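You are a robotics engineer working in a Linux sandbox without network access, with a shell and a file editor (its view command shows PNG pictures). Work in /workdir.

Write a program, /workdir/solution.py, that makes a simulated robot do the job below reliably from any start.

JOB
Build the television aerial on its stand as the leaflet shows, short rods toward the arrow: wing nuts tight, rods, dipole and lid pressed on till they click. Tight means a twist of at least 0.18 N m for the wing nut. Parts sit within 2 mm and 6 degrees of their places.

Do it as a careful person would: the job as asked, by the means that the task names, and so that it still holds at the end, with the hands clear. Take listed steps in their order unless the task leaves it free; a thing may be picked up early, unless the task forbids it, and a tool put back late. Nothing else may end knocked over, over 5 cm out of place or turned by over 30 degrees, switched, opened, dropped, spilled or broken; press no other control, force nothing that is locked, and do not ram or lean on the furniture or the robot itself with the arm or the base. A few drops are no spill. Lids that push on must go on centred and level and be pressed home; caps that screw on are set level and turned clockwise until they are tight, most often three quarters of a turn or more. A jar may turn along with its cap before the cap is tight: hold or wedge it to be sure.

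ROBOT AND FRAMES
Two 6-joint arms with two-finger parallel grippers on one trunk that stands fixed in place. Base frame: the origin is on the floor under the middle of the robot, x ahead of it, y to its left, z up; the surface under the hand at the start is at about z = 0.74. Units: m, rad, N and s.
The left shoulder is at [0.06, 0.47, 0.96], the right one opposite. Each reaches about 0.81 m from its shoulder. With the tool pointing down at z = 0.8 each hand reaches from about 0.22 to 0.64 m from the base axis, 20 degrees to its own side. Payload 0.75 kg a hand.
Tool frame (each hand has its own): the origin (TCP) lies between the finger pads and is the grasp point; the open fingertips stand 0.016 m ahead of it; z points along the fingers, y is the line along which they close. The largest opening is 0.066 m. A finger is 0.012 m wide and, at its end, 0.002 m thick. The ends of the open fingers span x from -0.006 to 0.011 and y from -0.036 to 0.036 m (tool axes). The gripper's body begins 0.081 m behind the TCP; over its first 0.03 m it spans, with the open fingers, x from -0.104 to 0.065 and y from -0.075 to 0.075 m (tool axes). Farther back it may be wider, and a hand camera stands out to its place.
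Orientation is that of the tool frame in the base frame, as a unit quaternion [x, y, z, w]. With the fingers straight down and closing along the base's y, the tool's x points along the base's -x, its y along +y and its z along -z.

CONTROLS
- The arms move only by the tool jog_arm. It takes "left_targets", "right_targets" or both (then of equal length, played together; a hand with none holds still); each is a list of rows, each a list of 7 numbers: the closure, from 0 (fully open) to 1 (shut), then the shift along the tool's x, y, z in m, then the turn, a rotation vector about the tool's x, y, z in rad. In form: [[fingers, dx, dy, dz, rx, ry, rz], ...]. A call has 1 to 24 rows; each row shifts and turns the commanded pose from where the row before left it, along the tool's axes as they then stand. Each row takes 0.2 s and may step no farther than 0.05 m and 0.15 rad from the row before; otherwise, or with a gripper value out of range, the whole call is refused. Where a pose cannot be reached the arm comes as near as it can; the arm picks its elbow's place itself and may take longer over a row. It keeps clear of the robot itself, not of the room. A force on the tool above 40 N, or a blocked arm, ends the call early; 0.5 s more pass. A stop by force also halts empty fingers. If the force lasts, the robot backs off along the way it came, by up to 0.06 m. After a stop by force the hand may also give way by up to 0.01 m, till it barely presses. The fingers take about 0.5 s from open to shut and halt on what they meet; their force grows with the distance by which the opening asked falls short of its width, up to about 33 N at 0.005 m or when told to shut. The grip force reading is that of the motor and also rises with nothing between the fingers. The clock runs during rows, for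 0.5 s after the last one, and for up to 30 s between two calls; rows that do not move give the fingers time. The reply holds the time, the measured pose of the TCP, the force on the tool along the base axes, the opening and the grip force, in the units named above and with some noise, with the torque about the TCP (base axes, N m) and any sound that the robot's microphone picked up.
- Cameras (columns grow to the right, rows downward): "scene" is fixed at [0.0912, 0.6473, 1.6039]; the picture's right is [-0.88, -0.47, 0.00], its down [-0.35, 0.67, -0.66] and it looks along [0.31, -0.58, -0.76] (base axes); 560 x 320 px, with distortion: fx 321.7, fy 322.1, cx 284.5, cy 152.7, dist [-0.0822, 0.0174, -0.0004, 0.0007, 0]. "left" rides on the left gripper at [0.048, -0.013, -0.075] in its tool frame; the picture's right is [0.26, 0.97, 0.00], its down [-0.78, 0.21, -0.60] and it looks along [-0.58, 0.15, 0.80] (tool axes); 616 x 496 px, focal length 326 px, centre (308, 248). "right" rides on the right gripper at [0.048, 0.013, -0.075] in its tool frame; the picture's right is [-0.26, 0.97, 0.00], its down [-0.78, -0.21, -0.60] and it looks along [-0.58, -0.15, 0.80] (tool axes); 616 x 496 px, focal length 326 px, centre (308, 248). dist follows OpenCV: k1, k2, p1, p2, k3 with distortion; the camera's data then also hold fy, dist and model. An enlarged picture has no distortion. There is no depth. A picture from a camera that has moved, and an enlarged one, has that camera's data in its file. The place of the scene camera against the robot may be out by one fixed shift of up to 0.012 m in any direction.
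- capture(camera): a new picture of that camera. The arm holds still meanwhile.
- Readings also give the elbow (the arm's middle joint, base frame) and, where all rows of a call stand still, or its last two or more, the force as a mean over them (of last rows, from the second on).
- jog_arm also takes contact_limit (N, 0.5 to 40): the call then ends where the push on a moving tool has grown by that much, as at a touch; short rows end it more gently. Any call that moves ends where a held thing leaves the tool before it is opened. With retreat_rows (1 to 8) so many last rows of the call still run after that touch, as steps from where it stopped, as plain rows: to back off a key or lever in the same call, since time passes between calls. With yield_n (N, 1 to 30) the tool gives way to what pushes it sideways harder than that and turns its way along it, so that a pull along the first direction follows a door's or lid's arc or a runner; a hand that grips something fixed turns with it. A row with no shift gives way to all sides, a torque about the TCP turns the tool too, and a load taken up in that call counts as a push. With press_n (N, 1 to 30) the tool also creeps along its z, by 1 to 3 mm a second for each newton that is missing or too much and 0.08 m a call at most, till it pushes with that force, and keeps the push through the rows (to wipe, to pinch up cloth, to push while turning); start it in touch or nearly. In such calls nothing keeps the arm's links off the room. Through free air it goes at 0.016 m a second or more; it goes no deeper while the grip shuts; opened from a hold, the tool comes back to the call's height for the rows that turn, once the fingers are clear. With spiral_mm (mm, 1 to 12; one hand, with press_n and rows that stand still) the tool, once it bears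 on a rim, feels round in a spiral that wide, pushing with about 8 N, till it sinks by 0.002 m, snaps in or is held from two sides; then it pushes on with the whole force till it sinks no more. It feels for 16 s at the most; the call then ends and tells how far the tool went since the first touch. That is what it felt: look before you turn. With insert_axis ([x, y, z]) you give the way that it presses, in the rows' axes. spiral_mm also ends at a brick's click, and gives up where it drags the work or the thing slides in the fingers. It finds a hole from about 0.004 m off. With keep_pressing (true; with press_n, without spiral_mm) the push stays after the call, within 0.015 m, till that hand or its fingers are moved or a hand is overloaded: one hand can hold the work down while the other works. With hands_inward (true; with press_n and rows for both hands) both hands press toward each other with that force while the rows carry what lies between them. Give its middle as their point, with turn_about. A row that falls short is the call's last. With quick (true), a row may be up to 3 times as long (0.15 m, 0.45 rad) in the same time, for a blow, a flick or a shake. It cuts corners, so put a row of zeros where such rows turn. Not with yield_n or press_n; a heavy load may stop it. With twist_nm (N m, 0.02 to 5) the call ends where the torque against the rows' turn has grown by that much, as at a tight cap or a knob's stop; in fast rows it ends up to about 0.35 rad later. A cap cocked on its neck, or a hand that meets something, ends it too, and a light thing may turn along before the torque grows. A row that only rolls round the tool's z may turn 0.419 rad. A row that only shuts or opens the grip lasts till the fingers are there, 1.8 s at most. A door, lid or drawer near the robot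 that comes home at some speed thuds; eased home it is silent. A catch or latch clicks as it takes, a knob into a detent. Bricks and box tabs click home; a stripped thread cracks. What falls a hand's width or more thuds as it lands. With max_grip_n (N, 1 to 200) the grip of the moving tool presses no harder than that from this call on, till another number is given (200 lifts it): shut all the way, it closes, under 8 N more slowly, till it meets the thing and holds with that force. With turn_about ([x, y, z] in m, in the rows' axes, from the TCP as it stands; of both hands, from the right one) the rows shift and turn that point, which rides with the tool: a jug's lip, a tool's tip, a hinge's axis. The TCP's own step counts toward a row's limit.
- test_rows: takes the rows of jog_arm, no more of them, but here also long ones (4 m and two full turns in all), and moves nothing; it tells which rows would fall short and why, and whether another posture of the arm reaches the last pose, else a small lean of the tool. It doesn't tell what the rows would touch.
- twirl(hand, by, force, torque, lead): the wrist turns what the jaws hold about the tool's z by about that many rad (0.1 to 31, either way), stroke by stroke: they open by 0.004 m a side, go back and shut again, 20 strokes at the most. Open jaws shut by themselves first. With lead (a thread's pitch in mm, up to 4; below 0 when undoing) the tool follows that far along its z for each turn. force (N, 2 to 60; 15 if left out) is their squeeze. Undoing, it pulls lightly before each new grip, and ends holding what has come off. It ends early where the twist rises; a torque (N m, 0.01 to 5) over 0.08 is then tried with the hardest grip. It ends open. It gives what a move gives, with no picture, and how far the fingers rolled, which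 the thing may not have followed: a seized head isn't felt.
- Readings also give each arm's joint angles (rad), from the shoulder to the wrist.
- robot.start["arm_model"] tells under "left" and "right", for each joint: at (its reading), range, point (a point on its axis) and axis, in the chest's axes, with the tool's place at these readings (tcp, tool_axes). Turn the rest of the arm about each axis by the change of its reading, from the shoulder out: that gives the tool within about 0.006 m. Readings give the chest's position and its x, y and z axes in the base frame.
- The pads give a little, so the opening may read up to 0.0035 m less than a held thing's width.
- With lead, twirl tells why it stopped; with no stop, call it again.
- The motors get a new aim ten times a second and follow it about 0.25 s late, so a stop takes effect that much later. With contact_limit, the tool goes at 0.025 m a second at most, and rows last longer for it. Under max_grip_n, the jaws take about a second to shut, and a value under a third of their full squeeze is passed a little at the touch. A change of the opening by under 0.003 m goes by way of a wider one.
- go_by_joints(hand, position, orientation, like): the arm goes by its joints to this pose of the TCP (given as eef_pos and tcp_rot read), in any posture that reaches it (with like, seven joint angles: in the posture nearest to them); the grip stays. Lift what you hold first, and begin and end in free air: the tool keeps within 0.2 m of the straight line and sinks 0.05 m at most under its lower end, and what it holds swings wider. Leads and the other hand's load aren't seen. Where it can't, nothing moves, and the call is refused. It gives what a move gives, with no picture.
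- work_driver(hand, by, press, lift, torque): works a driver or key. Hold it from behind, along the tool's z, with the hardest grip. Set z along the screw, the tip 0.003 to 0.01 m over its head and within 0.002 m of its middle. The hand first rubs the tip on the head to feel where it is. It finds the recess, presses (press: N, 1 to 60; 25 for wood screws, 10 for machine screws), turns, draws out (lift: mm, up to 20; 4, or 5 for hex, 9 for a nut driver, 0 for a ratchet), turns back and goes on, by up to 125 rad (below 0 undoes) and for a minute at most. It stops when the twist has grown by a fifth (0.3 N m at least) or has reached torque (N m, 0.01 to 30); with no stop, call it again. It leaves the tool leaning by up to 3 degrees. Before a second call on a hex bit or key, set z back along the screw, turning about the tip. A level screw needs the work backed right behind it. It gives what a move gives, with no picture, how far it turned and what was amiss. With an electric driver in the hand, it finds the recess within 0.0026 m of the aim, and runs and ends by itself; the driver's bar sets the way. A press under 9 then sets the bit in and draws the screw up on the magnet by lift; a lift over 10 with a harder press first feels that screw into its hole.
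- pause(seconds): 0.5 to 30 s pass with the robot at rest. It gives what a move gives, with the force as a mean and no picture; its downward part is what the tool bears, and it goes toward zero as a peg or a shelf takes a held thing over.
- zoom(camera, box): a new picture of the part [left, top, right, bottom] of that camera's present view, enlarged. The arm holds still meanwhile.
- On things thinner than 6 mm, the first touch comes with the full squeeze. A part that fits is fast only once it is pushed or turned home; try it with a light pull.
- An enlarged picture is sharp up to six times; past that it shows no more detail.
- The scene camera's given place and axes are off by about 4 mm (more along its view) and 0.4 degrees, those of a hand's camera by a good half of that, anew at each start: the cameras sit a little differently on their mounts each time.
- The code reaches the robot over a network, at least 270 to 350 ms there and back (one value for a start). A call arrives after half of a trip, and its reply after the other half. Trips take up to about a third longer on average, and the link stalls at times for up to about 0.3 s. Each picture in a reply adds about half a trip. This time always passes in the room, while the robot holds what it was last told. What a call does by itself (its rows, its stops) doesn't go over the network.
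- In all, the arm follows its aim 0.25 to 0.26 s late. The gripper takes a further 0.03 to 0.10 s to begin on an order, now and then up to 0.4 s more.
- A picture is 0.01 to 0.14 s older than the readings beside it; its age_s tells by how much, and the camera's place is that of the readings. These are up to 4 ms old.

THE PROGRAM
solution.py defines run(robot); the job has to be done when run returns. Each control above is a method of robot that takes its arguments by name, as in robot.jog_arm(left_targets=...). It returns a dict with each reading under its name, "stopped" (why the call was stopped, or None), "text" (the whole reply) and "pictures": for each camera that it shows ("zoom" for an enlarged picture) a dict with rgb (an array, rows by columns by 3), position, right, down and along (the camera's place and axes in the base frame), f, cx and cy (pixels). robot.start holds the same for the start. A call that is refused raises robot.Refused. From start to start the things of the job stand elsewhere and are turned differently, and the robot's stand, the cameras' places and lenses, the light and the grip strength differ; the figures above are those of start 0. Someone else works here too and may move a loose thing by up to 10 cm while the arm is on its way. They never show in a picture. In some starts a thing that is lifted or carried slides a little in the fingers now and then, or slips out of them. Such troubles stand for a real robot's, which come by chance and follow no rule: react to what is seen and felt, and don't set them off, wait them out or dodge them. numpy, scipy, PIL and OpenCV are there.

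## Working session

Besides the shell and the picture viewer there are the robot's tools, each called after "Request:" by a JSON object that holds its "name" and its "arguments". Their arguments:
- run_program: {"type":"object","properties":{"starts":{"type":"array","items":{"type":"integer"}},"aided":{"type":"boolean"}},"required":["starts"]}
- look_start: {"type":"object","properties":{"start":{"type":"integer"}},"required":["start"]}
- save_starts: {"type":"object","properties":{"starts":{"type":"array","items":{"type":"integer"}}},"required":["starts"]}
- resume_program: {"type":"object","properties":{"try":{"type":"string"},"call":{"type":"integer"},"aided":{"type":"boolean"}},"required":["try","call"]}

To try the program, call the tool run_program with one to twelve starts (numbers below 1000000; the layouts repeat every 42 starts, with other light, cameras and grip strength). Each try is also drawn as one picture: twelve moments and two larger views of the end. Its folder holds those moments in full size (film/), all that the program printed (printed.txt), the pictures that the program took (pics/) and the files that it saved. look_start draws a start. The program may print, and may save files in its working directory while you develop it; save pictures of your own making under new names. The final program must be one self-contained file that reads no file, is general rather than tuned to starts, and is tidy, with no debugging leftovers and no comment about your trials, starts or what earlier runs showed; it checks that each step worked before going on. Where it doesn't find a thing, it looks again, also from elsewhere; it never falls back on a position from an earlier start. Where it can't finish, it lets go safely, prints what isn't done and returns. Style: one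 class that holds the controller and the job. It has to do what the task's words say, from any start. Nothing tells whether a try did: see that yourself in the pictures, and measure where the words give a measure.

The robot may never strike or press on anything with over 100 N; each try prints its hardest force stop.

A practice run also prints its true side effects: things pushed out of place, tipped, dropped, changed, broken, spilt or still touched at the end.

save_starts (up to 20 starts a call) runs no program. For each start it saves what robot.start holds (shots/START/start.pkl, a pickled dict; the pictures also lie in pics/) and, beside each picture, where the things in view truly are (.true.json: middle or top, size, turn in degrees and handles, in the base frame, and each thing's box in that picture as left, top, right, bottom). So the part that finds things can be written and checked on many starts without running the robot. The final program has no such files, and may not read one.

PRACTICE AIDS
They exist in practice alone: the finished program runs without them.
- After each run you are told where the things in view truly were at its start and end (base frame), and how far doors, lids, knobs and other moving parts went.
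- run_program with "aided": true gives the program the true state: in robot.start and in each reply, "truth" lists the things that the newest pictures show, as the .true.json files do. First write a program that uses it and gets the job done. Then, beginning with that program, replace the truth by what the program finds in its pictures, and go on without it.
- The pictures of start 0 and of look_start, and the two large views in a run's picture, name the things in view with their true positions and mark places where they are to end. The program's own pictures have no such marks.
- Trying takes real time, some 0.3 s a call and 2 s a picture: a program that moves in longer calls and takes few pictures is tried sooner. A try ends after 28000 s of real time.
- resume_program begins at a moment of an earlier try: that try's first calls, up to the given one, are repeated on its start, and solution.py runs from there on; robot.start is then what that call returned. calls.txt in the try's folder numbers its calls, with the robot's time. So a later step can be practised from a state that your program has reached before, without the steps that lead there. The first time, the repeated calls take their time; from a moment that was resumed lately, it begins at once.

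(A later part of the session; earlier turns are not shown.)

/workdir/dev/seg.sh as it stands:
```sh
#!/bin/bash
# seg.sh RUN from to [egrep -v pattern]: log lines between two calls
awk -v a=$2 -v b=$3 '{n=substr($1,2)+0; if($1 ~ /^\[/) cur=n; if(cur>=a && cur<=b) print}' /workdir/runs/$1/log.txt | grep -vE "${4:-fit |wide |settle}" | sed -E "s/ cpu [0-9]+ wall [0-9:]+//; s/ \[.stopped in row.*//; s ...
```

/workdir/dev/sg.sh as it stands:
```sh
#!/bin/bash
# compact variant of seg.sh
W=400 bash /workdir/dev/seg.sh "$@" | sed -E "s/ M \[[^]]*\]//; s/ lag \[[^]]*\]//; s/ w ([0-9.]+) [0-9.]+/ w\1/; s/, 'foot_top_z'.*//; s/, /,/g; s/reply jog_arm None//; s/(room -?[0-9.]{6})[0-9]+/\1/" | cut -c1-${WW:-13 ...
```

Request:
{"name": "run_program", "arguments": {"starts": [28,29,34,35,36,37,38,39,40,41,26,33], "aided": true}}

```text
start 28: the program ran to its end; ended at 2258 s after 1291 calls; force stops 0; side effects: none; picture: runs/042_start28/film.png
truly, at the start (base frame, m): aerial stand middle [0.542, -0.01, 0.803], turned -97.0 degrees; aerial boom middle [0.281, -0.043, 0.761], turned -90.0 degrees; boom clamp middle [0.439, -0.066, 0.753], turned -110.0 degrees; reflector bracket middle [0.35, 0.175, 0.793], turned -90.0 degrees; balun board middle [0.44, -0.156, 0.757], turned -24.0 degrees; wing nut middle [0.623, 0.229, 0.749], turned -107.0 degrees; wing nut middle [0.402, 0.144, 0.756], turned -139.0 degrees; wing nut middle [0.337, 0.369, 0.756], turned -16.0 degrees; folded dipole middle [0.351, -0.185, 0.761], turned 0.0 degrees; dipole lid middle [0.255, -0.48, 0.758], turned -92.0 degrees; reflector rod middle [0.55, 0.386, 0.758], turned 84.0 degrees; reflector rod middle [0.44, 0.333, 0.758], turned -90.0 degrees; reflector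 rod middle [0.44, 0.286, 0.758], turned -90.0 degrees; long director rod middle [0.423, -0.373, 0.758], turned -92.0 degrees; long director rod middle [0.573, -0.466, 0.758], turned -14.0 degrees; medium director rod middle [0.337, -0.413, 0.758], turned -90.0 degrees
truly, at the end (base frame, m): aerial stand middle [0.51, -0.113, 0.803], turned -96.0 degrees; aerial boom middle [0.51, -0.115, 0.846], turned -96.0 degrees; boom clamp middle [0.512, -0.103, 0.844], turned -96.0 degrees; reflector bracket middle [0.535, 0.116, 0.884], turned -96.0 degrees; wing nut middle [0.508, -0.128, 0.859], turned -42.0 degrees; wing nut middle [0.513, -0.078, 0.859], turned -120.0 degrees; wing nut middle [0.539, 0.161, 0.86], turned -62.0 degrees; folded dipole middle [0.525, 0.022, 0.852], turned 83.0 degrees; dipole lid middle [0.525, 0.022, 0.872], turned 83.0 degrees; reflector rod middle [0.53, 0.073, 0.934], turned 83.0 degrees; reflector rod middle [0.535, 0.121, 0.866], turned 84.0 degrees; reflector rod middle [0.532, 0.097, 0.9], turned 84.0 degrees; long director rod middle [0.504, -0.172, 0.85], turned 84.0 degrees; medium director rod middle [0.499, -0.227, 0.85], turned 84.0 degrees; medium director rod middle [0.493, -0.281, 0.85], turned 84.0 degrees; short director rod middle [0.482, -0.391, 0.85], turned -96.0 degrees
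mounted 18 t 2257.8

start 29: the program ran to its end; ended at 2533 s after 1262 calls; force stops 0; side effects: none; picture: runs/042_start29/film.png
truly, at the start (base frame, m): aerial stand middle [0.544, 0.048, 0.803], turned 90.0 degrees; aerial boom middle [0.335, 0.062, 0.761], turned -90.0 degrees; boom clamp middle [0.449, 0.154, 0.753], turned -163.0 degrees; reflector bracket middle [0.405, 0.28, 0.793], turned -90.0 degrees; balun board middle [0.65, -0.227, 0.757], turned -36.0 degrees; wing nut middle [0.518, 0.263, 0.756], turned -144.0 degrees; wing nut middle [0.618, 0.024, 0.756], turned 125.0 degrees; wing nut middle [0.64, 0.28, 0.756], turned -25.0 degrees; folded dipole middle [0.412, -0.085, 0.761], turned -11.0 degrees; dipole lid middle [0.52, -0.206, 0.759], turned 96.0 degrees; reflector rod middle [0.445, 0.494, 0.758], turned -82.0 degrees; reflector rod middle [0.495, 0.438, 0.758], turned -90.0 degrees; reflector rod middle [0.664, 0.356, 0.757], turned 89.0 degrees; long director rod middle [0.39, -0.261, 0.758], turned -90.0 degrees; long director rod middle [0.6, -0.355, 0.758], turned 93.0 degrees; medium director rod middle [0.368, -0.428, 0.751], turned 109.0 degrees
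truly, at the end (base frame, m): aerial stand middle [0.507, 0.046, 0.803], turned 94.0 degrees; aerial boom middle [0.507, 0.048, 0.846], turned 94.0 degrees; reflector bracket middle [0.525, -0.183, 0.884], turned 95.0 degrees; wing nut middle [0.528, -0.229, 0.86], turned -136.0 degrees; folded dipole middle [0.517, -0.089, 0.852], turned -85.0 degrees; dipole lid middle [0.517, -0.089, 0.872], turned 95.0 degrees; long director rod middle [0.513, -0.032, 0.85], turned -85.0 degrees; medium director rod middle [0.494, 0.215, 0.85], turned -86.0 degrees; medium director rod middle [0.498, 0.16, 0.85], turned 94.0 degrees; short director rod middle [0.485, 0.325, 0.85], turned 95.0 degrees; short director rod middle [0.489, 0.27, 0.85], turned 95.0 degrees; yellow cloth middle [0.561, 0.691, 0.758]
mounted 18 t 2533.0

start 34: the program ran to its end; ended at 2055 s after 1044 calls; force stops 0; side effects: uhf reflector0 is still touched; picture: runs/042_start34/film.png
truly, at the start (base frame, m): aerial stand middle [0.51, 0.015, 0.803], turned -90.0 degrees; aerial boom middle [0.335, 0.013, 0.761], turned -90.0 degrees; boom clamp middle [0.613, 0.055, 0.753], turned -43.0 degrees; reflector bracket middle [0.405, 0.23, 0.793], turned -90.0 degrees; balun board middle [0.624, -0.071, 0.757], turned 68.0 degrees; wing nut middle [0.523, 0.275, 0.756], turned 119.0 degrees; wing nut middle [0.554, 0.221, 0.756], turned -79.0 degrees; wing nut middle [0.409, 0.093, 0.756], turned -112.0 degrees; folded dipole middle [0.405, -0.13, 0.761], turned 0.0 degrees; dipole lid middle [0.7, -0.246, 0.752], turned 174.0 degrees; reflector rod middle [0.446, 0.458, 0.758], turned -99.0 degrees; reflector rod middle [0.495, 0.388, 0.758], turned -90.0 degrees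; reflector rod middle [0.495, 0.341, 0.758], turned -90.0 degrees; long director rod middle [0.39, -0.311, 0.758], turned -90.0 degrees; long director rod middle [0.595, -0.418, 0.758], turned 38.0 degrees; medium director rod middle [0.351, -0.352, 0.758], turned -83.0 degrees
truly, at the end (base frame, m): aerial stand middle [0.48, 0.042, 0.803], turned -90.0 degrees; aerial boom middle [0.48, 0.039, 0.846], turned -90.0 degrees; boom clamp middle [0.481, 0.051, 0.844], turned 90.0 degrees; reflector bracket middle [0.481, 0.272, 0.884], turned -90.0 degrees; wing nut middle [0.481, 0.317, 0.86], turned 127.0 degrees; wing nut middle [0.48, 0.027, 0.859], turned 43.0 degrees; folded dipole middle [0.481, 0.177, 0.852], turned -91.0 degrees; dipole lid middle [0.481, 0.177, 0.872], turned 90.0 degrees; reflector rod middle [0.37, 0.412, 0.768], turned -170.0 degrees; reflector rod middle [0.481, 0.252, 0.9], turned -90.0 degrees; reflector rod middle [0.481, 0.276, 0.866], turned -90.0 degrees; long director rod middle [0.39, -0.311, 0.758], turned -90.0 degrees; long director rod middle [0.595, -0.418, 0.758], turned 38.0 degrees; medium director rod middle [0.351, -0.352, 0.758], turned -83.0 degrees; medium director rod middle [0.402, -0.5, 0.751], turned -111.0 degrees; short director rod middle [0.557, -0.285, 0.758], turned -102.0 degrees
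GAVE UP reflector
GAVE UP red
GAVE UP red
GAVE UP yellow
GAVE UP yellow
GAVE UP green
GAVE UP green
mounted 11 t 1738.9

start 35: the program ran to its end; ended at 1804 s after 1015 calls; force stops 0; side effects: none; picture: runs/042_start35/film.png
truly, at the start (base frame, m): aerial stand middle [0.51, 0.065, 0.803], turned -90.0 degrees; aerial boom middle [0.335, 0.063, 0.761], turned -90.0 degrees; boom clamp middle [0.405, 0.14, 0.753], turned -90.0 degrees; reflector bracket middle [0.405, 0.28, 0.793], turned -90.0 degrees; balun board middle [0.594, -0.194, 0.757], turned 155.0 degrees; wing nut middle [0.644, 0.214, 0.756], turned 67.0 degrees; wing nut middle [0.441, 0.092, 0.756], turned 86.0 degrees; wing nut middle [0.636, 0.328, 0.756], turned 162.0 degrees; folded dipole middle [0.405, -0.08, 0.761], turned 0.0 degrees; dipole lid middle [0.622, -0.109, 0.759], turned 12.0 degrees; reflector rod middle [0.532, 0.484, 0.758], turned 85.0 degrees; reflector rod middle [0.495, 0.438, 0.758], turned -90.0 degrees; reflector rod middle [0.3, 0.183, 0.758], turned 177.0 degrees; long director rod middle [0.39, -0.261, 0.758], turned -90.0 degrees; long director rod middle [0.526, -0.423, 0.751], turned 173.0 degrees; medium director rod middle [0.644, -0.404, 0.751], turned -93.0 degrees
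truly, at the end (base frame, m): aerial stand middle [0.503, 0.08, 0.803], turned -90.0 degrees; aerial boom middle [0.502, 0.077, 0.846], turned -90.0 degrees; boom clamp middle [0.503, 0.089, 0.844], turned 90.0 degrees; reflector bracket middle [0.502, 0.31, 0.884], turned -90.0 degrees; wing nut middle [0.503, 0.115, 0.859], turned 39.0 degrees; wing nut middle [0.501, 0.354, 0.86], turned -180.0 degrees; wing nut middle [0.503, 0.065, 0.859], turned 88.0 degrees; folded dipole middle [0.502, 0.214, 0.852], turned 90.0 degrees; dipole lid middle [0.502, 0.214, 0.872], turned -89.0 degrees; reflector rod middle [0.502, 0.29, 0.9], turned 90.0 degrees; reflector rod middle [0.502, 0.266, 0.934], turned 91.0 degrees; reflector rod middle [0.502, 0.314, 0.865], turned -90.0 degrees; long director rod middle [0.503, 0.019, 0.85], turned -90.0 degrees; long director rod middle [0.502, 0.157, 0.85], turned -89.0 degrees; medium director rod middle [0.503, -0.091, 0.85], turned -90.0 degrees; medium director rod middle [0.503, -0.036, 0.85], turned -90.0 degrees
mounted 18 t 1804.1

start 36: the program ran to its end; ended at 2174 s after 1174 calls; force stops 0; side effects: none; picture: runs/042_start36/film.png
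truly, at the start (base frame, m): aerial stand middle [0.51, 0.115, 0.803], turned -90.0 degrees; aerial boom middle [0.321, 0.17, 0.761], turned -88.0 degrees; boom clamp middle [0.398, 0.145, 0.753], turned -26.0 degrees; reflector bracket middle [0.405, 0.33, 0.793], turned -90.0 degrees; balun board middle [0.596, 0.16, 0.757], turned -103.0 degrees; wing nut middle [0.467, 0.332, 0.756], turned -46.0 degrees; wing nut middle [0.436, 0.611, 0.749], turned 106.0 degrees; wing nut middle [0.629, 0.226, 0.756], turned 68.0 degrees; folded dipole middle [0.405, -0.03, 0.761], turned 0.0 degrees; dipole lid middle [0.501, -0.152, 0.759], turned 176.0 degrees; reflector rod middle [0.495, 0.535, 0.758], turned -90.0 degrees; reflector rod middle [0.605, 0.409, 0.758], turned -88.0 degrees; reflector rod middle [0.495, 0.441, 0.758], turned -90.0 degrees; long director rod middle [0.39, -0.211, 0.758], turned -90.0 degrees; long director rod middle [0.639, -0.34, 0.756], turned -119.0 degrees; medium director rod middle [0.402, -0.406, 0.751], turned -74.0 degrees
truly, at the end (base frame, m): aerial stand middle [0.515, 0.112, 0.803], turned -90.0 degrees; aerial boom middle [0.514, 0.109, 0.846], turned -90.0 degrees; boom clamp middle [0.514, 0.121, 0.844], turned -90.0 degrees; reflector bracket middle [0.515, 0.341, 0.884], turned -90.0 degrees; wing nut middle [0.515, 0.147, 0.859], turned 38.0 degrees; wing nut middle [0.515, 0.097, 0.859], turned 100.0 degrees; wing nut middle [0.515, 0.386, 0.86], turned -170.0 degrees; folded dipole middle [0.515, 0.246, 0.852], turned 90.0 degrees; dipole lid middle [0.515, 0.246, 0.872], turned -90.0 degrees; long director rod middle [0.515, 0.189, 0.85], turned -90.0 degrees; long director rod middle [0.514, 0.051, 0.85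], turned -91.0 degrees; medium director rod middle [0.514, -0.059, 0.85], turned -90.0 degrees; medium director rod middle [0.514, -0.004, 0.85], turned -92.0 degrees; short director rod middle [0.514, -0.114, 0.85], turned 89.0 degrees; short director rod middle [0.514, -0.169, 0.85], turned -90.0 degrees
mounted 18 t 2173.7

start 37: the program ran to its end; ended at 2846 s after 1707 calls; force stops 0; side effects: none; picture: runs/042_start37/film.png
truly, at the start (base frame, m): aerial stand middle [0.51, 0.015, 0.803], turned -90.0 degrees; aerial boom middle [0.335, 0.013, 0.761], turned -90.0 degrees; boom clamp middle [0.557, 0.277, 0.753], turned 58.0 degrees; reflector bracket middle [0.405, 0.23, 0.793], turned -90.0 degrees; balun board middle [0.633, -0.109, 0.757], turned -76.0 degrees; wing nut middle [0.406, 0.48, 0.749], turned 175.0 degrees; wing nut middle [0.637, 0.195, 0.756], turned 137.0 degrees; wing nut middle [0.731, 0.297, 0.749], turned 96.0 degrees; folded dipole middle [0.405, -0.13, 0.761], turned 0.0 degrees; dipole lid middle [0.576, -0.502, 0.752], turned -14.0 degrees; reflector rod middle [0.495, 0.435, 0.758], turned -90.0 degrees; reflector rod middle [0.495, 0.388, 0.758], turned -90.0 degrees; reflector rod middle [0.495, 0.341, 0.758], turned -90.0 degrees; long director rod middle [0.451, -0.292, 0.758], turned 91.0 degrees; long director rod middle [0.56, -0.405, 0.758], turned -90.0 degrees; medium director rod middle [0.39, -0.358, 0.758], turned -90.0 degrees
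truly, at the end (base frame, m): aerial stand middle [0.478, 0.042, 0.803], turned -89.0 degrees; aerial boom middle [0.477, 0.04, 0.846], turned -88.0 degrees; boom clamp middle [0.477, 0.052, 0.844], turned 92.0 degrees; reflector bracket middle [0.47, 0.272, 0.884], turned -88.0 degrees; wing nut middle [0.477, 0.077, 0.859], turned -99.0 degrees; wing nut middle [0.478, 0.027, 0.859], turned 87.0 degrees; folded dipole middle [0.473, 0.177, 0.852], turned -88.0 degrees; dipole lid middle [0.473, 0.177, 0.872], turned 92.0 degrees; reflector rod middle [0.47, 0.277, 0.866], turned -88.0 degrees; reflector rod middle [0.471, 0.253, 0.9], turned 91.0 degrees; reflector rod middle [0.471, 0.229, 0.934], turned -88.0 degrees; long director rod middle [0.475, 0.12, 0.85], turned -88.0 degrees; long director rod middle [0.479, -0.017, 0.85], turned -88.0 degrees; medium director rod middle [0.481, -0.072, 0.85], turned 92.0 degrees; medium director rod middle [0.483, -0.127, 0.85], turned -88.0 degrees; short director rod middle [0.486, -0.237, 0.85], turned 92.0 degrees
mounted 18 t 2845.4

start 38: the program ran to its end; ended at 2027 s after 1194 calls; force stops 0; side effects: none; picture: runs/042_start38/film.png
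truly, at the start (base frame, m): aerial stand middle [0.51, 0.065, 0.803], turned -90.0 degrees; aerial boom middle [0.335, 0.063, 0.761], turned -90.0 degrees; boom clamp middle [0.297, 0.195, 0.749], turned 85.0 degrees; reflector bracket middle [0.405, 0.28, 0.793], turned -90.0 degrees; balun board middle [0.611, 0.064, 0.757], turned -153.0 degrees; wing nut middle [0.563, 0.533, 0.749], turned 33.0 degrees; wing nut middle [0.637, 0.217, 0.756], turned 9.0 degrees; folded dipole middle [0.405, -0.08, 0.761], turned 0.0 degrees; dipole lid middle [0.364, -0.413, 0.756], turned 48.0 degrees; reflector rod middle [0.495, 0.485, 0.758], turned -90.0 degrees; reflector rod middle [0.602, 0.428, 0.758], turned -91.0 degrees; reflector rod middle [0.495, 0.391, 0.758], turned -90.0 degrees; long director rod middle [0.361, -0.258, 0.758], turned 86.0 degrees; long director rod middle [0.673, -0.42, 0.751], turned -173.0 degrees; medium director rod middle [0.48, -0.46, 0.751], turned 52.0 degrees; medium director rod middle [0.57, -0.308, 0.758], turned -90.0 degrees
truly, at the end (base frame, m): aerial stand middle [0.497, 0.076, 0.803], turned -89.0 degrees; aerial boom middle [0.498, 0.074, 0.846], turned -89.0 degrees; boom clamp middle [0.498, 0.086, 0.844], turned -89.0 degrees; reflector bracket middle [0.493, 0.306, 0.884], turned -89.0 degrees; wing nut middle [0.498, 0.061, 0.859], turned 172.0 degrees; reflector rod middle [0.493, 0.311, 0.866], turned -88.0 degrees; reflector rod middle [0.494, 0.287, 0.9], turned -88.0 degrees; long director rod middle [0.496, 0.154, 0.85], turned -89.0 degrees; long director rod middle [0.499, 0.016, 0.85], turned -88.0 degrees; medium director rod middle [0.5, -0.039, 0.85], turned -88.0 degrees; medium director rod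 middle [0.502, -0.094, 0.85], turned 91.0 degrees; short director rod middle [0.504, -0.204, 0.85], turned -89.0 degrees; short director rod middle [0.503, -0.149, 0.85], turned 92.0 degrees
mounted 18 t 2027.1

start 39: the program ran to its end; ended at 2166 s after 1294 calls; force stops 0; side effects: none; picture: runs/042_start39/film.png
truly, at the start (base frame, m): aerial stand middle [0.51, 0.065, 0.803], turned -90.0 degrees; aerial boom middle [0.335, 0.063, 0.761], turned -90.0 degrees; boom clamp middle [0.294, 0.136, 0.749], turned -80.0 degrees; reflector bracket middle [0.405, 0.28, 0.793], turned -90.0 degrees; balun board middle [0.637, -0.104, 0.757], turned 178.0 degrees; wing nut middle [0.665, 0.34, 0.751], turned 9.0 degrees; wing nut middle [0.299, 0.213, 0.756], turned -133.0 degrees; wing nut middle [0.63, 0.222, 0.756], turned 147.0 degrees; folded dipole middle [0.414, 0.037, 0.761], turned -5.0 degrees; dipole lid middle [0.678, -0.197, 0.756], turned 14.0 degrees; reflector rod middle [0.495, 0.485, 0.758], turned -90.0 degrees; reflector rod middle [0.495, 0.438, 0.758], turned -90.0 degrees; reflector rod middle [0.495, 0.391, 0.758], turned -90.0 degrees; long director rod middle [0.58, -0.385, 0.756], turned -5.0 degrees; long director rod middle [0.462, -0.204, 0.758], turned -85.0 degrees; medium director rod middle [0.39, -0.308, 0.758], turned -90.0 degrees
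truly, at the end (base frame, m): aerial stand middle [0.502, 0.081, 0.803], turned -90.0 degrees; aerial boom middle [0.502, 0.078, 0.846], turned -90.0 degrees; boom clamp middle [0.502, 0.092, 0.844], turned 90.0 degrees; reflector bracket middle [0.503, 0.311, 0.884], turned -90.0 degrees; wing nut middle [0.502, 0.116, 0.859], turned 98.0 degrees; wing nut middle [0.502, 0.066, 0.859], turned 86.0 degrees; folded dipole middle [0.502, 0.215, 0.852], turned 90.0 degrees; dipole lid middle [0.502, 0.215, 0.872], turned 90.0 degrees; reflector rod middle [0.503, 0.292, 0.9], turned -91.0 degrees; reflector rod middle [0.503, 0.316, 0.866], turned -90.0 degrees; reflector rod middle [0.502, 0.268, 0.934], turned -91.0 degrees; long director rod middle [0.502, 0.02, 0.85], turned 91.0 degrees; long director rod middle [0.502, 0.158, 0.85], turned 90.0 degrees; medium director rod middle [0.502, -0.09, 0.85], turned 90.0 degrees; medium director rod middle [0.502, -0.035, 0.85], turned 90.0 degrees; short director rod middle [0.502, -0.2, 0.85], turned -90.0 degrees
mounted 18 t 2165.6

start 40: the program ran to its end; ended at 3054 s after 1612 calls; force stops 0; side effects: none; picture: runs/042_start40/film.png
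truly, at the start (base frame, m): aerial stand middle [0.51, 0.065, 0.803], turned -90.0 degrees; aerial boom middle [0.335, 0.063, 0.761], turned -90.0 degrees; boom clamp middle [0.405, 0.14, 0.753], turned -90.0 degrees; reflector bracket middle [0.405, 0.28, 0.793], turned -90.0 degrees; balun board middle [0.612, 0.107, 0.757], turned 81.0 degrees; wing nut middle [0.47, 0.267, 0.756], turned -65.0 degrees; wing nut middle [0.645, 0.201, 0.756], turned 100.0 degrees; folded dipole middle [0.413, -0.089, 0.761], turned 179.0 degrees; dipole lid middle [0.494, -0.25, 0.759], turned 8.0 degrees; reflector rod middle [0.495, 0.485, 0.758], turned -90.0 degrees; reflector rod middle [0.495, 0.438, 0.758], turned -90.0 degrees; reflector rod middle [0.495, 0.391, 0.758], turned -90.0 degrees; long director rod middle [0.381, -0.47, 0.751], turned 73.0 degrees; long director rod middle [0.56, -0.355, 0.758], turned -90.0 degrees; medium director rod middle [0.39, -0.308, 0.758], turned -90.0 degrees; medium director rod middle [0.612, -0.306, 0.758], turned -106.0 degrees
truly, at the end (base frame, m): aerial stand middle [0.48, -0.076, 0.803], turned -90.0 degrees; aerial boom middle [0.481, -0.078, 0.846], turned -90.0 degrees; boom clamp middle [0.481, -0.066, 0.844], turned -90.0 degrees; reflector bracket middle [0.48, 0.155, 0.884], turned -90.0 degrees; wing nut middle [0.48, -0.041, 0.865], turned 76.0 degrees; folded dipole middle [0.48, 0.06, 0.852], turned -90.0 degrees; dipole lid middle [0.48, 0.06, 0.872], turned -90.0 degrees; reflector rod middle [0.48, 0.159, 0.866], turned 90.0 degrees; reflector rod middle [0.481, 0.111, 0.934], turned 90.0 degrees; reflector rod middle [0.481, 0.135, 0.9], turned 90.0 degrees; long director rod middle [0.481, 0.003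, 0.85], turned -90.0 degrees; long director rod middle [0.481, -0.135, 0.85], turned 90.0 degrees; medium director rod middle [0.481, -0.19, 0.85], turned 90.0 degrees; medium director rod middle [0.481, -0.245, 0.85], turned -90.0 degrees; short director rod middle [0.481, -0.355, 0.85], turned -90.0 degrees; short director rod middle [0.481, -0.3, 0.85], turned -90.0 degrees
GAVE UP nut
mounted 17 t 3053.6

start 41: the program ran to its end; ended at 1264 s after 723 calls; force stops 0; side effects: none; picture: runs/042_start41/film.png
truly, at the start (base frame, m): aerial stand middle [0.471, 0.173, 0.803], turned 99.0 degrees; aerial boom middle [0.285, 0.113, 0.761], turned -90.0 degrees; boom clamp middle [0.355, 0.19, 0.753], turned -90.0 degrees; reflector bracket middle [0.355, 0.33, 0.793], turned -90.0 degrees; balun board middle [0.342, -0.198, 0.757], turned -104.0 degrees; wing nut middle [0.354, 0.579, 0.749], turned -75.0 degrees; wing nut middle [0.655, 0.391, 0.749], turned 146.0 degrees; wing nut middle [0.618, 0.488, 0.749], turned -107.0 degrees; folded dipole middle [0.355, -0.03, 0.761], turned 0.0 degrees; dipole lid middle [0.498, -0.124, 0.759], turned -151.0 degrees; reflector rod middle [0.445, 0.535, 0.758], turned -90.0 degrees; reflector rod middle [0.445, 0.488, 0.758], turned -90.0 degrees; reflector rod middle [0.445, 0.441, 0.758], turned -90.0 degrees; long director rod middle [0.45, -0.453, 0.751], turned 135.0 degrees; long director rod middle [0.592, -0.292, 0.758], turned 93.0 degrees; medium director rod middle [0.34, -0.258, 0.758], turned -90.0 degrees
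truly, at the end (base frame, m): aerial stand middle [0.473, 0.172, 0.803], turned 99.0 degrees; aerial boom middle [0.474, 0.174, 0.846], turned 99.0 degrees; boom clamp middle [0.476, 0.161, 0.844], turned -81.0 degrees; reflector bracket middle [0.511, -0.057, 0.884], turned 99.0 degrees; balun board middle [0.495, 0.039, 0.87], turned 99.0 degrees; wing nut middle [0.479, 0.137, 0.859], turned -142.0 degrees; wing nut middle [0.471, 0.187, 0.859], turned -158.0 degrees; folded dipole middle [0.496, 0.038, 0.852], turned -81.0 degrees; dipole lid middle [0.498, -0.124, 0.759], turned -151.0 degrees; reflector rod middle [0.445, 0.535, 0.758], turned -90.0 degrees; reflector rod middle [0.445, 0.488, 0.758], turned -90.0 degrees; reflector rod middle [0.445, 0.441, 0.758], turned -90.0 degrees; long director rod middle [0.45, -0.453, 0.751], turned 135.0 degrees; long director rod middle [0.592, -0.292, 0.758], turned 92.0 degrees; medium director rod middle [0.34, -0.258, 0.758], turned -90.0 degrees; medium director rod middle [0.52, -0.258, 0.758], turned -90.0 degrees
GAVE UP lid
GAVE UP reflector
GAVE UP reflector
GAVE UP reflector
GAVE UP red
GAVE UP red
GAVE UP yellow
GAVE UP yellow
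GAVE UP green
GAVE UP green
mounted 8 t 1230.1

start 26: the program ran to its end; ended at 2158 s after 1172 calls; force stops 0; side effects: none; picture: runs/042_start26/film.png
truly, at the start (base frame, m): aerial stand middle [0.51, 0.067, 0.803], turned -90.0 degrees; aerial boom middle [0.335, 0.064, 0.761], turned -90.0 degrees; boom clamp middle [0.616, -0.025, 0.753], turned -1.0 degrees; reflector bracket middle [0.404, 0.282, 0.793], turned -90.0 degrees; balun board middle [0.555, -0.248, 0.757], turned -21.0 degrees; wing nut middle [0.536, 0.27, 0.756], turned 19.0 degrees; wing nut middle [0.652, 0.139, 0.756], turned 91.0 degrees; wing nut middle [0.599, 0.205, 0.756], turned 105.0 degrees; folded dipole middle [0.421, -0.108, 0.761], turned -176.0 degrees; dipole lid middle [0.639, -0.241, 0.759], turned -72.0 degrees; reflector rod middle [0.498, 0.529, 0.751], turned -93.0 degrees; reflector rod middle [0.463, 0.477, 0.758], turned 82.0 degrees; reflector rod middle [0.56, 0.373, 0.758], turned -91.0 degrees; long director rod middle [0.392, -0.26, 0.758], turned -90.0 degrees; long director rod middle [0.563, -0.352, 0.758], turned -90.0 degrees; medium director rod middle [0.521, -0.455, 0.751], turned 94.0 degrees
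truly, at the end (base frame, m): aerial stand middle [0.501, 0.083, 0.803], turned -89.0 degrees; aerial boom middle [0.501, 0.08, 0.846], turned -89.0 degrees; boom clamp middle [0.501, 0.093, 0.844], turned -89.0 degrees; reflector bracket middle [0.497, 0.314, 0.884], turned -89.0 degrees; wing nut middle [0.501, 0.069, 0.859], turned 13.0 degrees; wing nut middle [0.496, 0.358, 0.86], turned 7.0 degrees; wing nut middle [0.5, 0.118, 0.859], turned 140.0 degrees; folded dipole middle [0.499, 0.218, 0.852], turned 91.0 degrees; dipole lid middle [0.499, 0.218, 0.872], turned -89.0 degrees; reflector rod middle [0.498, 0.27, 0.934], turned -89.0 degrees; reflector rod middle [0.497, 0.318, 0.865], turned 91.0 degrees; reflector rod middle [0.498, 0.294, 0.9], turned 91.0 degrees; long director rod middle [0.5, 0.161, 0.85], turned -89.0 degrees; long director rod middle [0.502, 0.023, 0.85], turned -89.0 degrees; medium director rod middle [0.503, -0.032, 0.85], turned -89.0 degrees; medium director rod middle [0.504, -0.087, 0.85], turned -89.0 degrees
mounted 18 t 2157.9

start 33: the program ran to its end; ended at 1810 s after 942 calls; force stops 0; side effects: none; picture: runs/042_start33/film.png
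truly, at the start (base frame, m): aerial stand middle [0.51, -0.035, 0.803], turned -90.0 degrees; aerial boom middle [0.335, -0.037, 0.761], turned -90.0 degrees; boom clamp middle [0.414, 0.014, 0.753], turned -19.0 degrees; reflector bracket middle [0.405, 0.18, 0.793], turned -90.0 degrees; balun board middle [0.614, -0.3, 0.757], turned 118.0 degrees; wing nut middle [0.621, 0.133, 0.756], turned -93.0 degrees; wing nut middle [0.404, 0.438, 0.746], turned -170.0 degrees; wing nut middle [0.615, 0.064, 0.756], turned 14.0 degrees; folded dipole middle [0.405, -0.18, 0.761], turned 0.0 degrees; dipole lid middle [0.458, -0.483, 0.759], turned 167.0 degrees; reflector rod middle [0.427, 0.379, 0.758], turned 92.0 degrees; reflector rod middle [0.458, 0.319, 0.758], turned 89.0 degrees; reflector rod middle [0.495, 0.291, 0.758], turned -90.0 degrees; long director rod middle [0.39, -0.361, 0.758], turned -90.0 degrees; long director rod middle [0.586, -0.504, 0.751], turned -41.0 degrees; medium director rod middle [0.39, -0.408, 0.758], turned -90.0 degrees
truly, at the end (base frame, m): aerial stand middle [0.513, -0.081, 0.803], turned -92.0 degrees; aerial boom middle [0.513, -0.084, 0.846], turned -91.0 degrees; boom clamp middle [0.513, -0.071, 0.844], turned 89.0 degrees; reflector bracket middle [0.519, 0.149, 0.884], turned -91.0 degrees; balun board middle [0.518, 0.053, 0.873], turned 88.0 degrees; wing nut middle [0.514, -0.046, 0.859], turned -163.0 degrees; wing nut middle [0.52, 0.194, 0.86], turned 45.0 degrees; wing nut middle [0.513, -0.096, 0.859], turned -87.0 degrees; folded dipole middle [0.517, 0.054, 0.852], turned 88.0 degrees; dipole lid middle [0.458, -0.483, 0.759], turned 167.0 degrees; reflector rod middle [0.427, 0.379, 0.758], turned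 92.0 degrees; reflector rod middle [0.458, 0.319, 0.758], turned 89.0 degrees; reflector rod middle [0.495, 0.291, 0.758], turned -90.0 degrees; long director rod middle [0.39, -0.361, 0.758], turned -90.0 degrees; long director rod middle [0.586, -0.504, 0.751], turned -41.0 degrees; medium director rod middle [0.39, -0.408, 0.758], turned -90.0 degrees
GAVE UP lid
GAVE UP reflector
GAVE UP reflector
GAVE UP reflector
GAVE UP red
GAVE UP red
GAVE UP yellow
GAVE UP yellow
GAVE UP green
GAVE UP green
mounted 8 t 1776.3
```

```bash
cd /workdir; for k in 41 33 34 40; do echo "== $k"; grep -hE "SETBACK|GAVE|REFASTEN|SLIDE|RESYNC" runs/042_start$k/log.txt | cut -c1-150 | uniq -f1 -c | head -24; done
```

```text
== 41
      1 [635] REFASTEN ['dipole'] 1
      7 [651] SETBACK KeyError('dipole') Traceback (most recent call last):
      1 [658] GAVE UP lid
      7 [660] SETBACK KeyError('dipole') Traceback (most recent call last):
      1 [667] GAVE UP reflector
      7 [667] SETBACK KeyError('dipole') Traceback (most recent call last):
      1 [674] GAVE UP reflector
      7 [674] SETBACK KeyError('dipole') Traceback (most recent call last):
      1 [681] GAVE UP reflector
      7 [681] SETBACK KeyError('dipole') Traceback (most recent call last):
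      1 [688] GAVE UP red
      7 [688] SETBACK KeyError('dipole') Traceback (most recent call last):
      1 [695] GAVE UP red
      7 [695] SETBACK KeyError('dipole') Traceback (most recent call last):
      1 [702] GAVE UP yellow
      7 [702] SETBACK KeyError('dipole') Traceback (most recent call last):
      1 [709] GAVE UP yellow
      7 [709] SETBACK KeyError('dipole') Traceback (most recent call last):
      1 [716] GAVE UP green
      7 [716] SETBACK KeyError('dipole') Traceback (most recent call last):
      1 [723] GAVE UP green
== 33
      1 [91] SLIDE [  0.14 -44.     0.  ] stand ('right', np.float64(1.1), np.float64(1.0)) [0.65 0.62]
      1 [312] SLIDE [-11.6  -29.82   0.  ] clamp ('right', np.float64(0.6), 0.0) [0.59 0.62]
      1 [431] SLIDE [11.85 29.72  0.  ] clamp ('right', np.float64(0.5), 0.0) [0.56 0.59]
      1 [675] SETBACK RuntimeError('the dipole sits badly in the fingers') 
      1 [682] SETBACK RuntimeError('the hand was stopped on its way') 
      1 [851] REFASTEN ['dipole'] 1
      7 [868] SETBACK KeyError('dipole') Traceback (most recent call last):
      1 [877] GAVE UP lid
      7 [879] SETBACK KeyError('dipole') Traceback (most recent call last):
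      1 [886] GAVE UP reflector
      7 [886] SETBACK KeyError('dipole') Traceback (most recent call last):
      1 [893] GAVE UP reflector
      7 [893] SETBACK KeyError('dipole') Traceback (most recent call last):
      1 [900] GAVE UP reflector
      7 [900] SETBACK KeyError('dipole') Traceback (most recent call last):
      1 [907] GAVE UP red
      7 [907] SETBACK KeyError('dipole') Traceback (most recent call last):
      1 [914] GAVE UP red
      7 [914] SETBACK KeyError('dipole') Traceback (most recent call last):
      1 [921] GAVE UP yellow
      7 [921] SETBACK KeyError('dipole') Traceback (most recent call last):
      1 [928] GAVE UP yellow
      7 [928] SETBACK KeyError('dipole') Traceback (most recent call last):
      1 [935] GAVE UP green
== 34
      1 [34] SLIDE [-31.29  30.93   0.  ] stand ('left', np.float64(1.3), 0.4) [0.61 0.65]
      1 [243] SETBACK RuntimeError('the clamp does not go on') 
      1 [777] SETBACK RuntimeError('the fingers have missed the lid') 
     11 [795] SETBACK RuntimeError('no free way for the hand') 
      1 [987] GAVE UP reflector
      9 [987] SETBACK RuntimeError('no free way for the hand') 
      1 [996] GAVE UP red
      9 [996] SETBACK RuntimeError('no free way for the hand') 
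      1 [1005] GAVE UP red
      9 [1005] SETBACK RuntimeError('no free way for the hand') 
      1 [1014] GAVE UP yellow
      9 [1014] SETBACK RuntimeError('no free way for the hand') 
      1 [1023] GAVE UP yellow
      9 [1023] SETBACK RuntimeError('no free way for the hand') 
      1 [1032] GAVE UP green
      9 [1032] SETBACK RuntimeError('no free way for the hand') 
      1 [1041] GAVE UP green
      3 [1041] SETBACK RuntimeError('no free way for the hand') 
== 40
      1 [29] SLIDE [-22.41 -55.66   0.  ] stand ('left', np.float64(0.5), np.float64(9.5)) [0.58 0.61]
      1 [70] SLIDE [ -0.82 -80.     0.  ] stand ('right', np.float64(1.0), 0.2) [0.6  0.62]
      1 [256] SETBACK RuntimeError('the nut 2 has not stayed on its seat') 
      5 [290] SETBACK RuntimeError('the hand has met something') 
      1 [526] SETBACK RuntimeError('the nut 1 sits badly in the fingers') 
      1 [529] GAVE UP nut
      1 [1052] SETBACK RuntimeError('the lid does not go on') 
      1 [1252] SETBACK RuntimeError('the reflector 1 has shifted in the fingers') 
```

```bash
cd /workdir; for k in 28 29 35 36 37 38 39 26; do echo "== $k"; grep -hE "SETBACK|GAVE|REFASTEN|SLIDE|RESYNC" runs/042_start$k/log.txt | sed 's/np.float64//g; s/RuntimeError//' | cut -c1-130 | head -24; done; python3 dev/scr.py 042 | tail -50
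```

```text
== 28
[38] SLIDE [-20.97 -38.68   0.  ] stand ('right', (2.5), 2.9) [0.66 0.66]
[60] SLIDE [ -8.33 -79.57   0.  ] stand ('right', (1.3), 0.1) [0.62 0.66]
[711] SETBACK ('the place is out of reach') 
[1056] SETBACK ('the yellow 2 sits badly in the fingers') 
[1243] SETBACK ('the green 2 has shifted in the fingers') 
== 29
[196] SLIDE [-31.19  31.04   0.  ] clamp ('left', (2.0), 0.8) [0.63 0.66]
[214] SLIDE [-36.33 -47.75   0.  ] clamp ('left', (0.6), (11.9)) [0.59 0.63]
[316] SLIDE [ -5.21 -19.31   0.  ] clamp ('right', (1.6), 0.4) [0.6  0.62]
[497] SLIDE [37.33 46.98  0.  ] clamp ('left', (0.8), (11.5)) [0.61 0.61]
[707] SETBACK ('the lid has not stayed on its seat') 
== 35
[46] SLIDE [-7.32 18.61  0.  ] stand ('left', (0.5), 0.0) [0.58 0.61]
== 36
[433] SETBACK ('the fingers have missed the nut 2') 
[897] SETBACK ('the hand was stopped on its way') 
[950] SETBACK ('the yellow 1 has turned in the fingers') 
[1049] SETBACK ('the yellow 1 has shifted in the fingers') 
== 37
[51] SLIDE [-30.82  31.4    0.  ] stand ('left', (1.1), 0.6) [0.62 0.65]
[754] SETBACK ('the reflector 3 has shifted in the fingers') 
[805] SETBACK ('the reflector 3 has shifted in the fingers') 
[857] SETBACK ('the reflector 3 has shifted in the fingers') 
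[930] SETBACK ('the reflector 1 has shifted in the fingers') 
[1242] SETBACK ('the red 2 does not go on') 
[1389] SETBACK ('the red 2 has shifted in the fingers') 
[1465] SETBACK ('the red 2 has shifted in the fingers') 
[1499] SETBACK ('the red 2 sits badly in the fingers') 
== 38
[41] SLIDE [-14.07  14.22   0.  ] stand ('left', (0.6), 0.0) [0.58 0.62]
[845] SETBACK ('the reflector 1 has shifted in the fingers') 
== 39
[40] SLIDE [-7.52 18.53  0.  ] stand ('left', (0.4), 0.0) [0.58 0.61]
[128] SETBACK ('the hand was stopped on its way') 
[159] SETBACK ('the fingers have missed the clamp') 
[181] SETBACK ('the fingers have missed the clamp') 
[350] SETBACK ('the nut 2 sits badly in the fingers') 
[1099] SETBACK ('the yellow 2 has shifted in the fingers') 
== 26
[46] SLIDE [-7.8  18.42  0.  ] stand ('left', (0.4), 0.0) [0.58 0.61]
[543]    RESYNC left [-0.02  0.04 -0.08 -0.01  0.05  0.02]
042 26 224 nut 1 l c 0.7 room 3.7 lean 5 str 15 app 1 off 2.7 z -3.5 [507, 76] ok
042 26 308 nut 2 l c 0.0 room 5.5 lean 0 str 13 app 1 off 2.2 z -1.8 [506, 124] ok
042 26 456 nut 3 l c 0.5 room 2.5 lean 5 str 21 app 1 off 2.0 z -0.9 [502, 366] ok
042 28 230 nut 3 r c 0.1 room 5.5 lean 0 str 15 app 1 off 1.2 z 0.5 [511, -125] ok
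042 28 316 nut 1 r c 1.0 room 3.0 lean 10 str 13 app 1 off 1.8 z -1.5 [518, -75] ok
042 28 465 nut 2 l c 0.4 room 3.2 lean 5 str 14 app 2 off 1.5 z -0.6 [541, 158] ok
042 29 275 nut 1 l c 0.9 room 2.3 lean 10 str 13 app 1 off 2.7 z -2.8 [477, 35] ok
042 29 379 nut 2 r c 1.0 room 2.5 lean 10 str 14 app 1 off 2.4 z 0.2 [477, -32] ok
042 29 563 nut 3 r c 0.3 room 2.8 lean 0 str 17 app 1 off 2.9 z 0.0 [533, -224] ok
042 33 263 nut 2 r c 0.4 room 4.3 lean 5 str 17 app 1 off 1.5 z -0.7 [514, -92] ok
042 33 385 nut 1 r c 0.8 room 3.8 lean 5 str 13 app 1 off 1.7 z 0.4 [503, -71] ok
042 33 589 nut 3 l c 0.4 room 2.6 lean 0 str 14 app 1 off 1.3 z -0.3 [520, 199] ok
042 34 361 nut 3 l c 1.4 room 4.9 lean 10 str 15 app 1 off 2.7 z 1.1 [481, 29] ok
042 34 445 nut 1 l c 0.1 room 4.4 lean 5 str 13 app 1 off 2.0 z 1.7 [476, 76] ok
042 34 589 nut 2 l c 0.3 room 2.9 lean 0 str 13 app 1 off 0.9 z 0.6 [478, 313] ok
042 35 256 nut 1 l c 0.8 room 2.9 lean 10 str 13 app 1 off 1.3 z -0.2 [498, 64] ok
042 35 338 nut 3 l c 0.0 room 3.3 lean 0 str 14 app 1 off 1.6 z -1.2 [504, 117] ok
042 35 452 nut 2 l c 0.4 room 2.5 lean 0 str 13 app 1 off 0.6 z 0.5 [503, 354] ok
042 36 227 nut 3 l c 0.1 room 4.0 lean 5 str 15 app 2 off 1.7 z -1.0 [508, 93] ok
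042 36 325 nut 1 l c 0.0 room 3.4 lean 0 str 14 app 1 off 1.2 z -1.5 [515, 145] ok
042 36 498 nut 2 l c 0.2 room 2.4 lean 5 str 14 app 1 off 0.4 z -0.7 [518, 385] ok
042 37 180 nut 1 l c 0.1 room 4.3 lean 5 str 14 app 1 off 3.7 z -1.4 [482, 74] ok
042 37 270 nut 2 l c 1.8 room 2.9 lean 10 str 13 app 1 off 2.8 z -1.3 [481, 23] ok
042 37 402 nut 3 l c 0.2 room 2.4 lean 5 str 15 app 1 off 2.2 z -0.5 [479, 317] ok
042 38 239 nut 2 l c 1.0 room 2.5 lean 10 str 14 app 1 off 2.6 z 0.4 [501, 58] ok
042 38 325 nut 3 l c 0.1 room 5.7 lean 0 str 14 app 1 off 1.5 z -0.9 [501, 110] ok
042 38 497 nut 1 l c 0.4 room 2.4 lean 0 str 13 app 1 off 1.3 z 0.3 [492, 348] ok
042 39 293 nut 1 l c 0.4 room 3.5 lean 5 str 13 app 1 off 3.0 z 0.4 [492, 68] ok
042 39 398 nut 3 l c 0.0 room 5.0 lean 0 str 13 app 1 off 1.7 z 1.7 [493, 116] ok
042 39 515 nut 2 l c 0.6 room 2.2 lean 5 str 14 app 1 off 1.2 z -0.2 [498, 364] ok
042 40 246 nut 2 r c 1.0 room 2.7 lean 10 str 0 app 0 off 0.0 z 0.0 None stayed on its seat
042 40 597 nut 1 r c 0.1 room 5.8 lean 0 str 19 app 1 off 2.1 z -2.3 [478, -83] ok
042 40 730 nut 3 l c 0.3 room 2.2 lean 5 str 14 app 1 off 1.1 z 0.4 [476, 205] ok
042 41 225 nut 1 l c 0.0 room 5.7 lean 0 str 14 app 1 off 2.2 z 0.8 [480, 136] ok
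042 41 309 nut 3 l c 0.0 room 5.7 lean 0 str 14 app 1 off 1.5 z 0.2 [474, 187] ok
042 41 517 nut 2 r c 0.8 room 2.2 lean 5 str 14 app 1 off 2.3 z -2.6 [521, -104] ok
```

```bash
cd /workdir; grep -n "pop" runs/042_start*/log.txt | cut -c1-140; WW=170 bash dev/sg.sh 042_start41 615 652 "fit |wide |travel|vantages|doubt" | tail -50
```

```text
runs/042_start26/log.txt:1819:[971]    reply jog_arm None ['heard: pop']
runs/042_start28/log.txt:1218:[617]    reply jog_arm None ['heard: pop']
runs/042_start28/log.txt:1800:[932]    reply jog_arm None ['heard: pop']
runs/042_start28/log.txt:1884:[978]    reply jog_arm None ['heard: pop']
runs/042_start28/log.txt:1966:[1024]    reply jog_arm None ['heard: pop']
runs/042_start28/log.txt:2101:[1099]    reply jog_arm None ['heard: pop']
runs/042_start29/log.txt:1333:[716]    reply jog_arm None ['heard: pop']
runs/042_start29/log.txt:1583:[850]    reply jog_arm None ['heard: pop']
runs/042_start29/log.txt:1784:[960]    reply jog_arm None ['heard: pop']
runs/042_start33/log.txt:1338:[762]    reply jog_arm None ['heard: pop']
runs/042_start33/log.txt:1461:[843]    reply jog_arm None ['heard: pop']
runs/042_start35/log.txt:1136:[559]    reply jog_arm None ['heard: pop']
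runs/042_start36/log.txt:2168:[1127]    reply jog_arm None ['heard: pop']
runs/042_start37/log.txt:1014:[496]    reply jog_arm None ['heard: pop']
runs/042_start37/log.txt:2816:[1546]    reply jog_arm None ['heard: pop']
runs/042_start37/log.txt:2898:[1591]    reply jog_arm None ['heard: pop']
runs/042_start38/log.txt:1958:[1024]    reply jog_arm None ['heard: pop']
runs/042_start38/log.txt:2058:[1082]    reply jog_arm None ['heard: pop']
runs/042_start39/log.txt:1369:[710]    reply jog_arm None ['heard: pop']
runs/042_start40/log.txt:1529:[813]    reply jog_arm None ['heard: pop']
runs/042_start40/log.txt:1881:[1040]    reply jog_arm None ['heard: pop']
runs/042_start40/log.txt:2422:[1340]    reply jog_arm None ['heard: pop']
runs/042_start41/log.txt:1227:[631]    reply jog_arm None ['heard: pop']
[644] settle [-1.5 -1.3 -4.3] [-0.3 -0.3 0.1]
[645] settle [-0.5 0. -4.8] [0.1 -0.4 -0.]
[648]  ['heard: snap']
[648] push F [-0.9,2.8,10.1] w0.053 tool [497.1 46.5 869.1]
[649] relaxed F [-0.8,1.1,4.1] w0.053 tool [497. 46.6 869.2]
[651] CHECKPOINT done dipole t 1218.7
[651] SETBACK KeyError('dipole') Traceback (most recent call last):
 File "solution.py",line 2647,in attempt
 action(*arguments)
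 ~~~~~~^^^^^^^^^^^^
 File "solution.py",line 2628,in advance
 elif not self.make_room():
 ~~~~~~~~~~~~~~^^
 File "solution.py",line 2688,in make_room
 by = self.room_to_make() if len(self.slides) < 8 and (not self.placed or (self.step().thread and self.placed.tries)) else None
 ~~~~~~~~~~~~~~~~~^^
 File "solution.py",line 1696,in room_to_make
 best,least = None,self.overreach(stay) + sum(near.values())
 ~~~~~~~~~~~~~~^^^^^^
 File "solution.py",line 1674,in overreach
 for step,far in list(zip(self.steps,self.reaches(by)))[len(self.mounted):]]
 ~~~~~~~~~~~~^^^^
 File "solution.py",line 1667,in reaches
 poses[step.kind] = poses[step.on] @ step.seats[0]
 ~~~~~^^^^^^^^^
KeyError: 'dipole'

[652] TRUTH {'aerial stand',[0.473,0.172,0.803],99.0,0
[652] TRUTH {'dipole lid',[0.498,-0.124,0.759],-151.0,0
[652] SETBACK KeyError('dipole') Traceback (most recent call last):
 File "solution.py",line 2647,in attempt
 action(*arguments)
 ~~~~~~^^^^^^^^^^^^
 File "solution.py",line 2628,in advance
 elif not self.make_room():
 ~~~~~~~~~~~~~~^^
 File "solution.py",line 2688,in make_room
 by = self.room_to_make() if len(self.slides) < 8 and (not self.placed or (self.step().thread and self.placed.tries)) else None
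 ~~~~~~~~~~~~~~~~~^^
 File "solution.py",line 1696,in room_to_make
 best,least = None,self.overreach(stay) + sum(near.values())
 ~~~~~~~~~~~~~~^^^^^^
 File "solution.py",line 1674,in overreach
 for step,far in list(zip(self.steps,self.reaches(by)))[len(self.mounted):]]
 ~~~~~~~~~~~~^^^^
 File "solution.py",line 1667,in reaches
 poses[step.kind] = poses[step.on] @ step.seats[0]
 ~~~~~^^^^^^^^^
KeyError: 'dipole'
```

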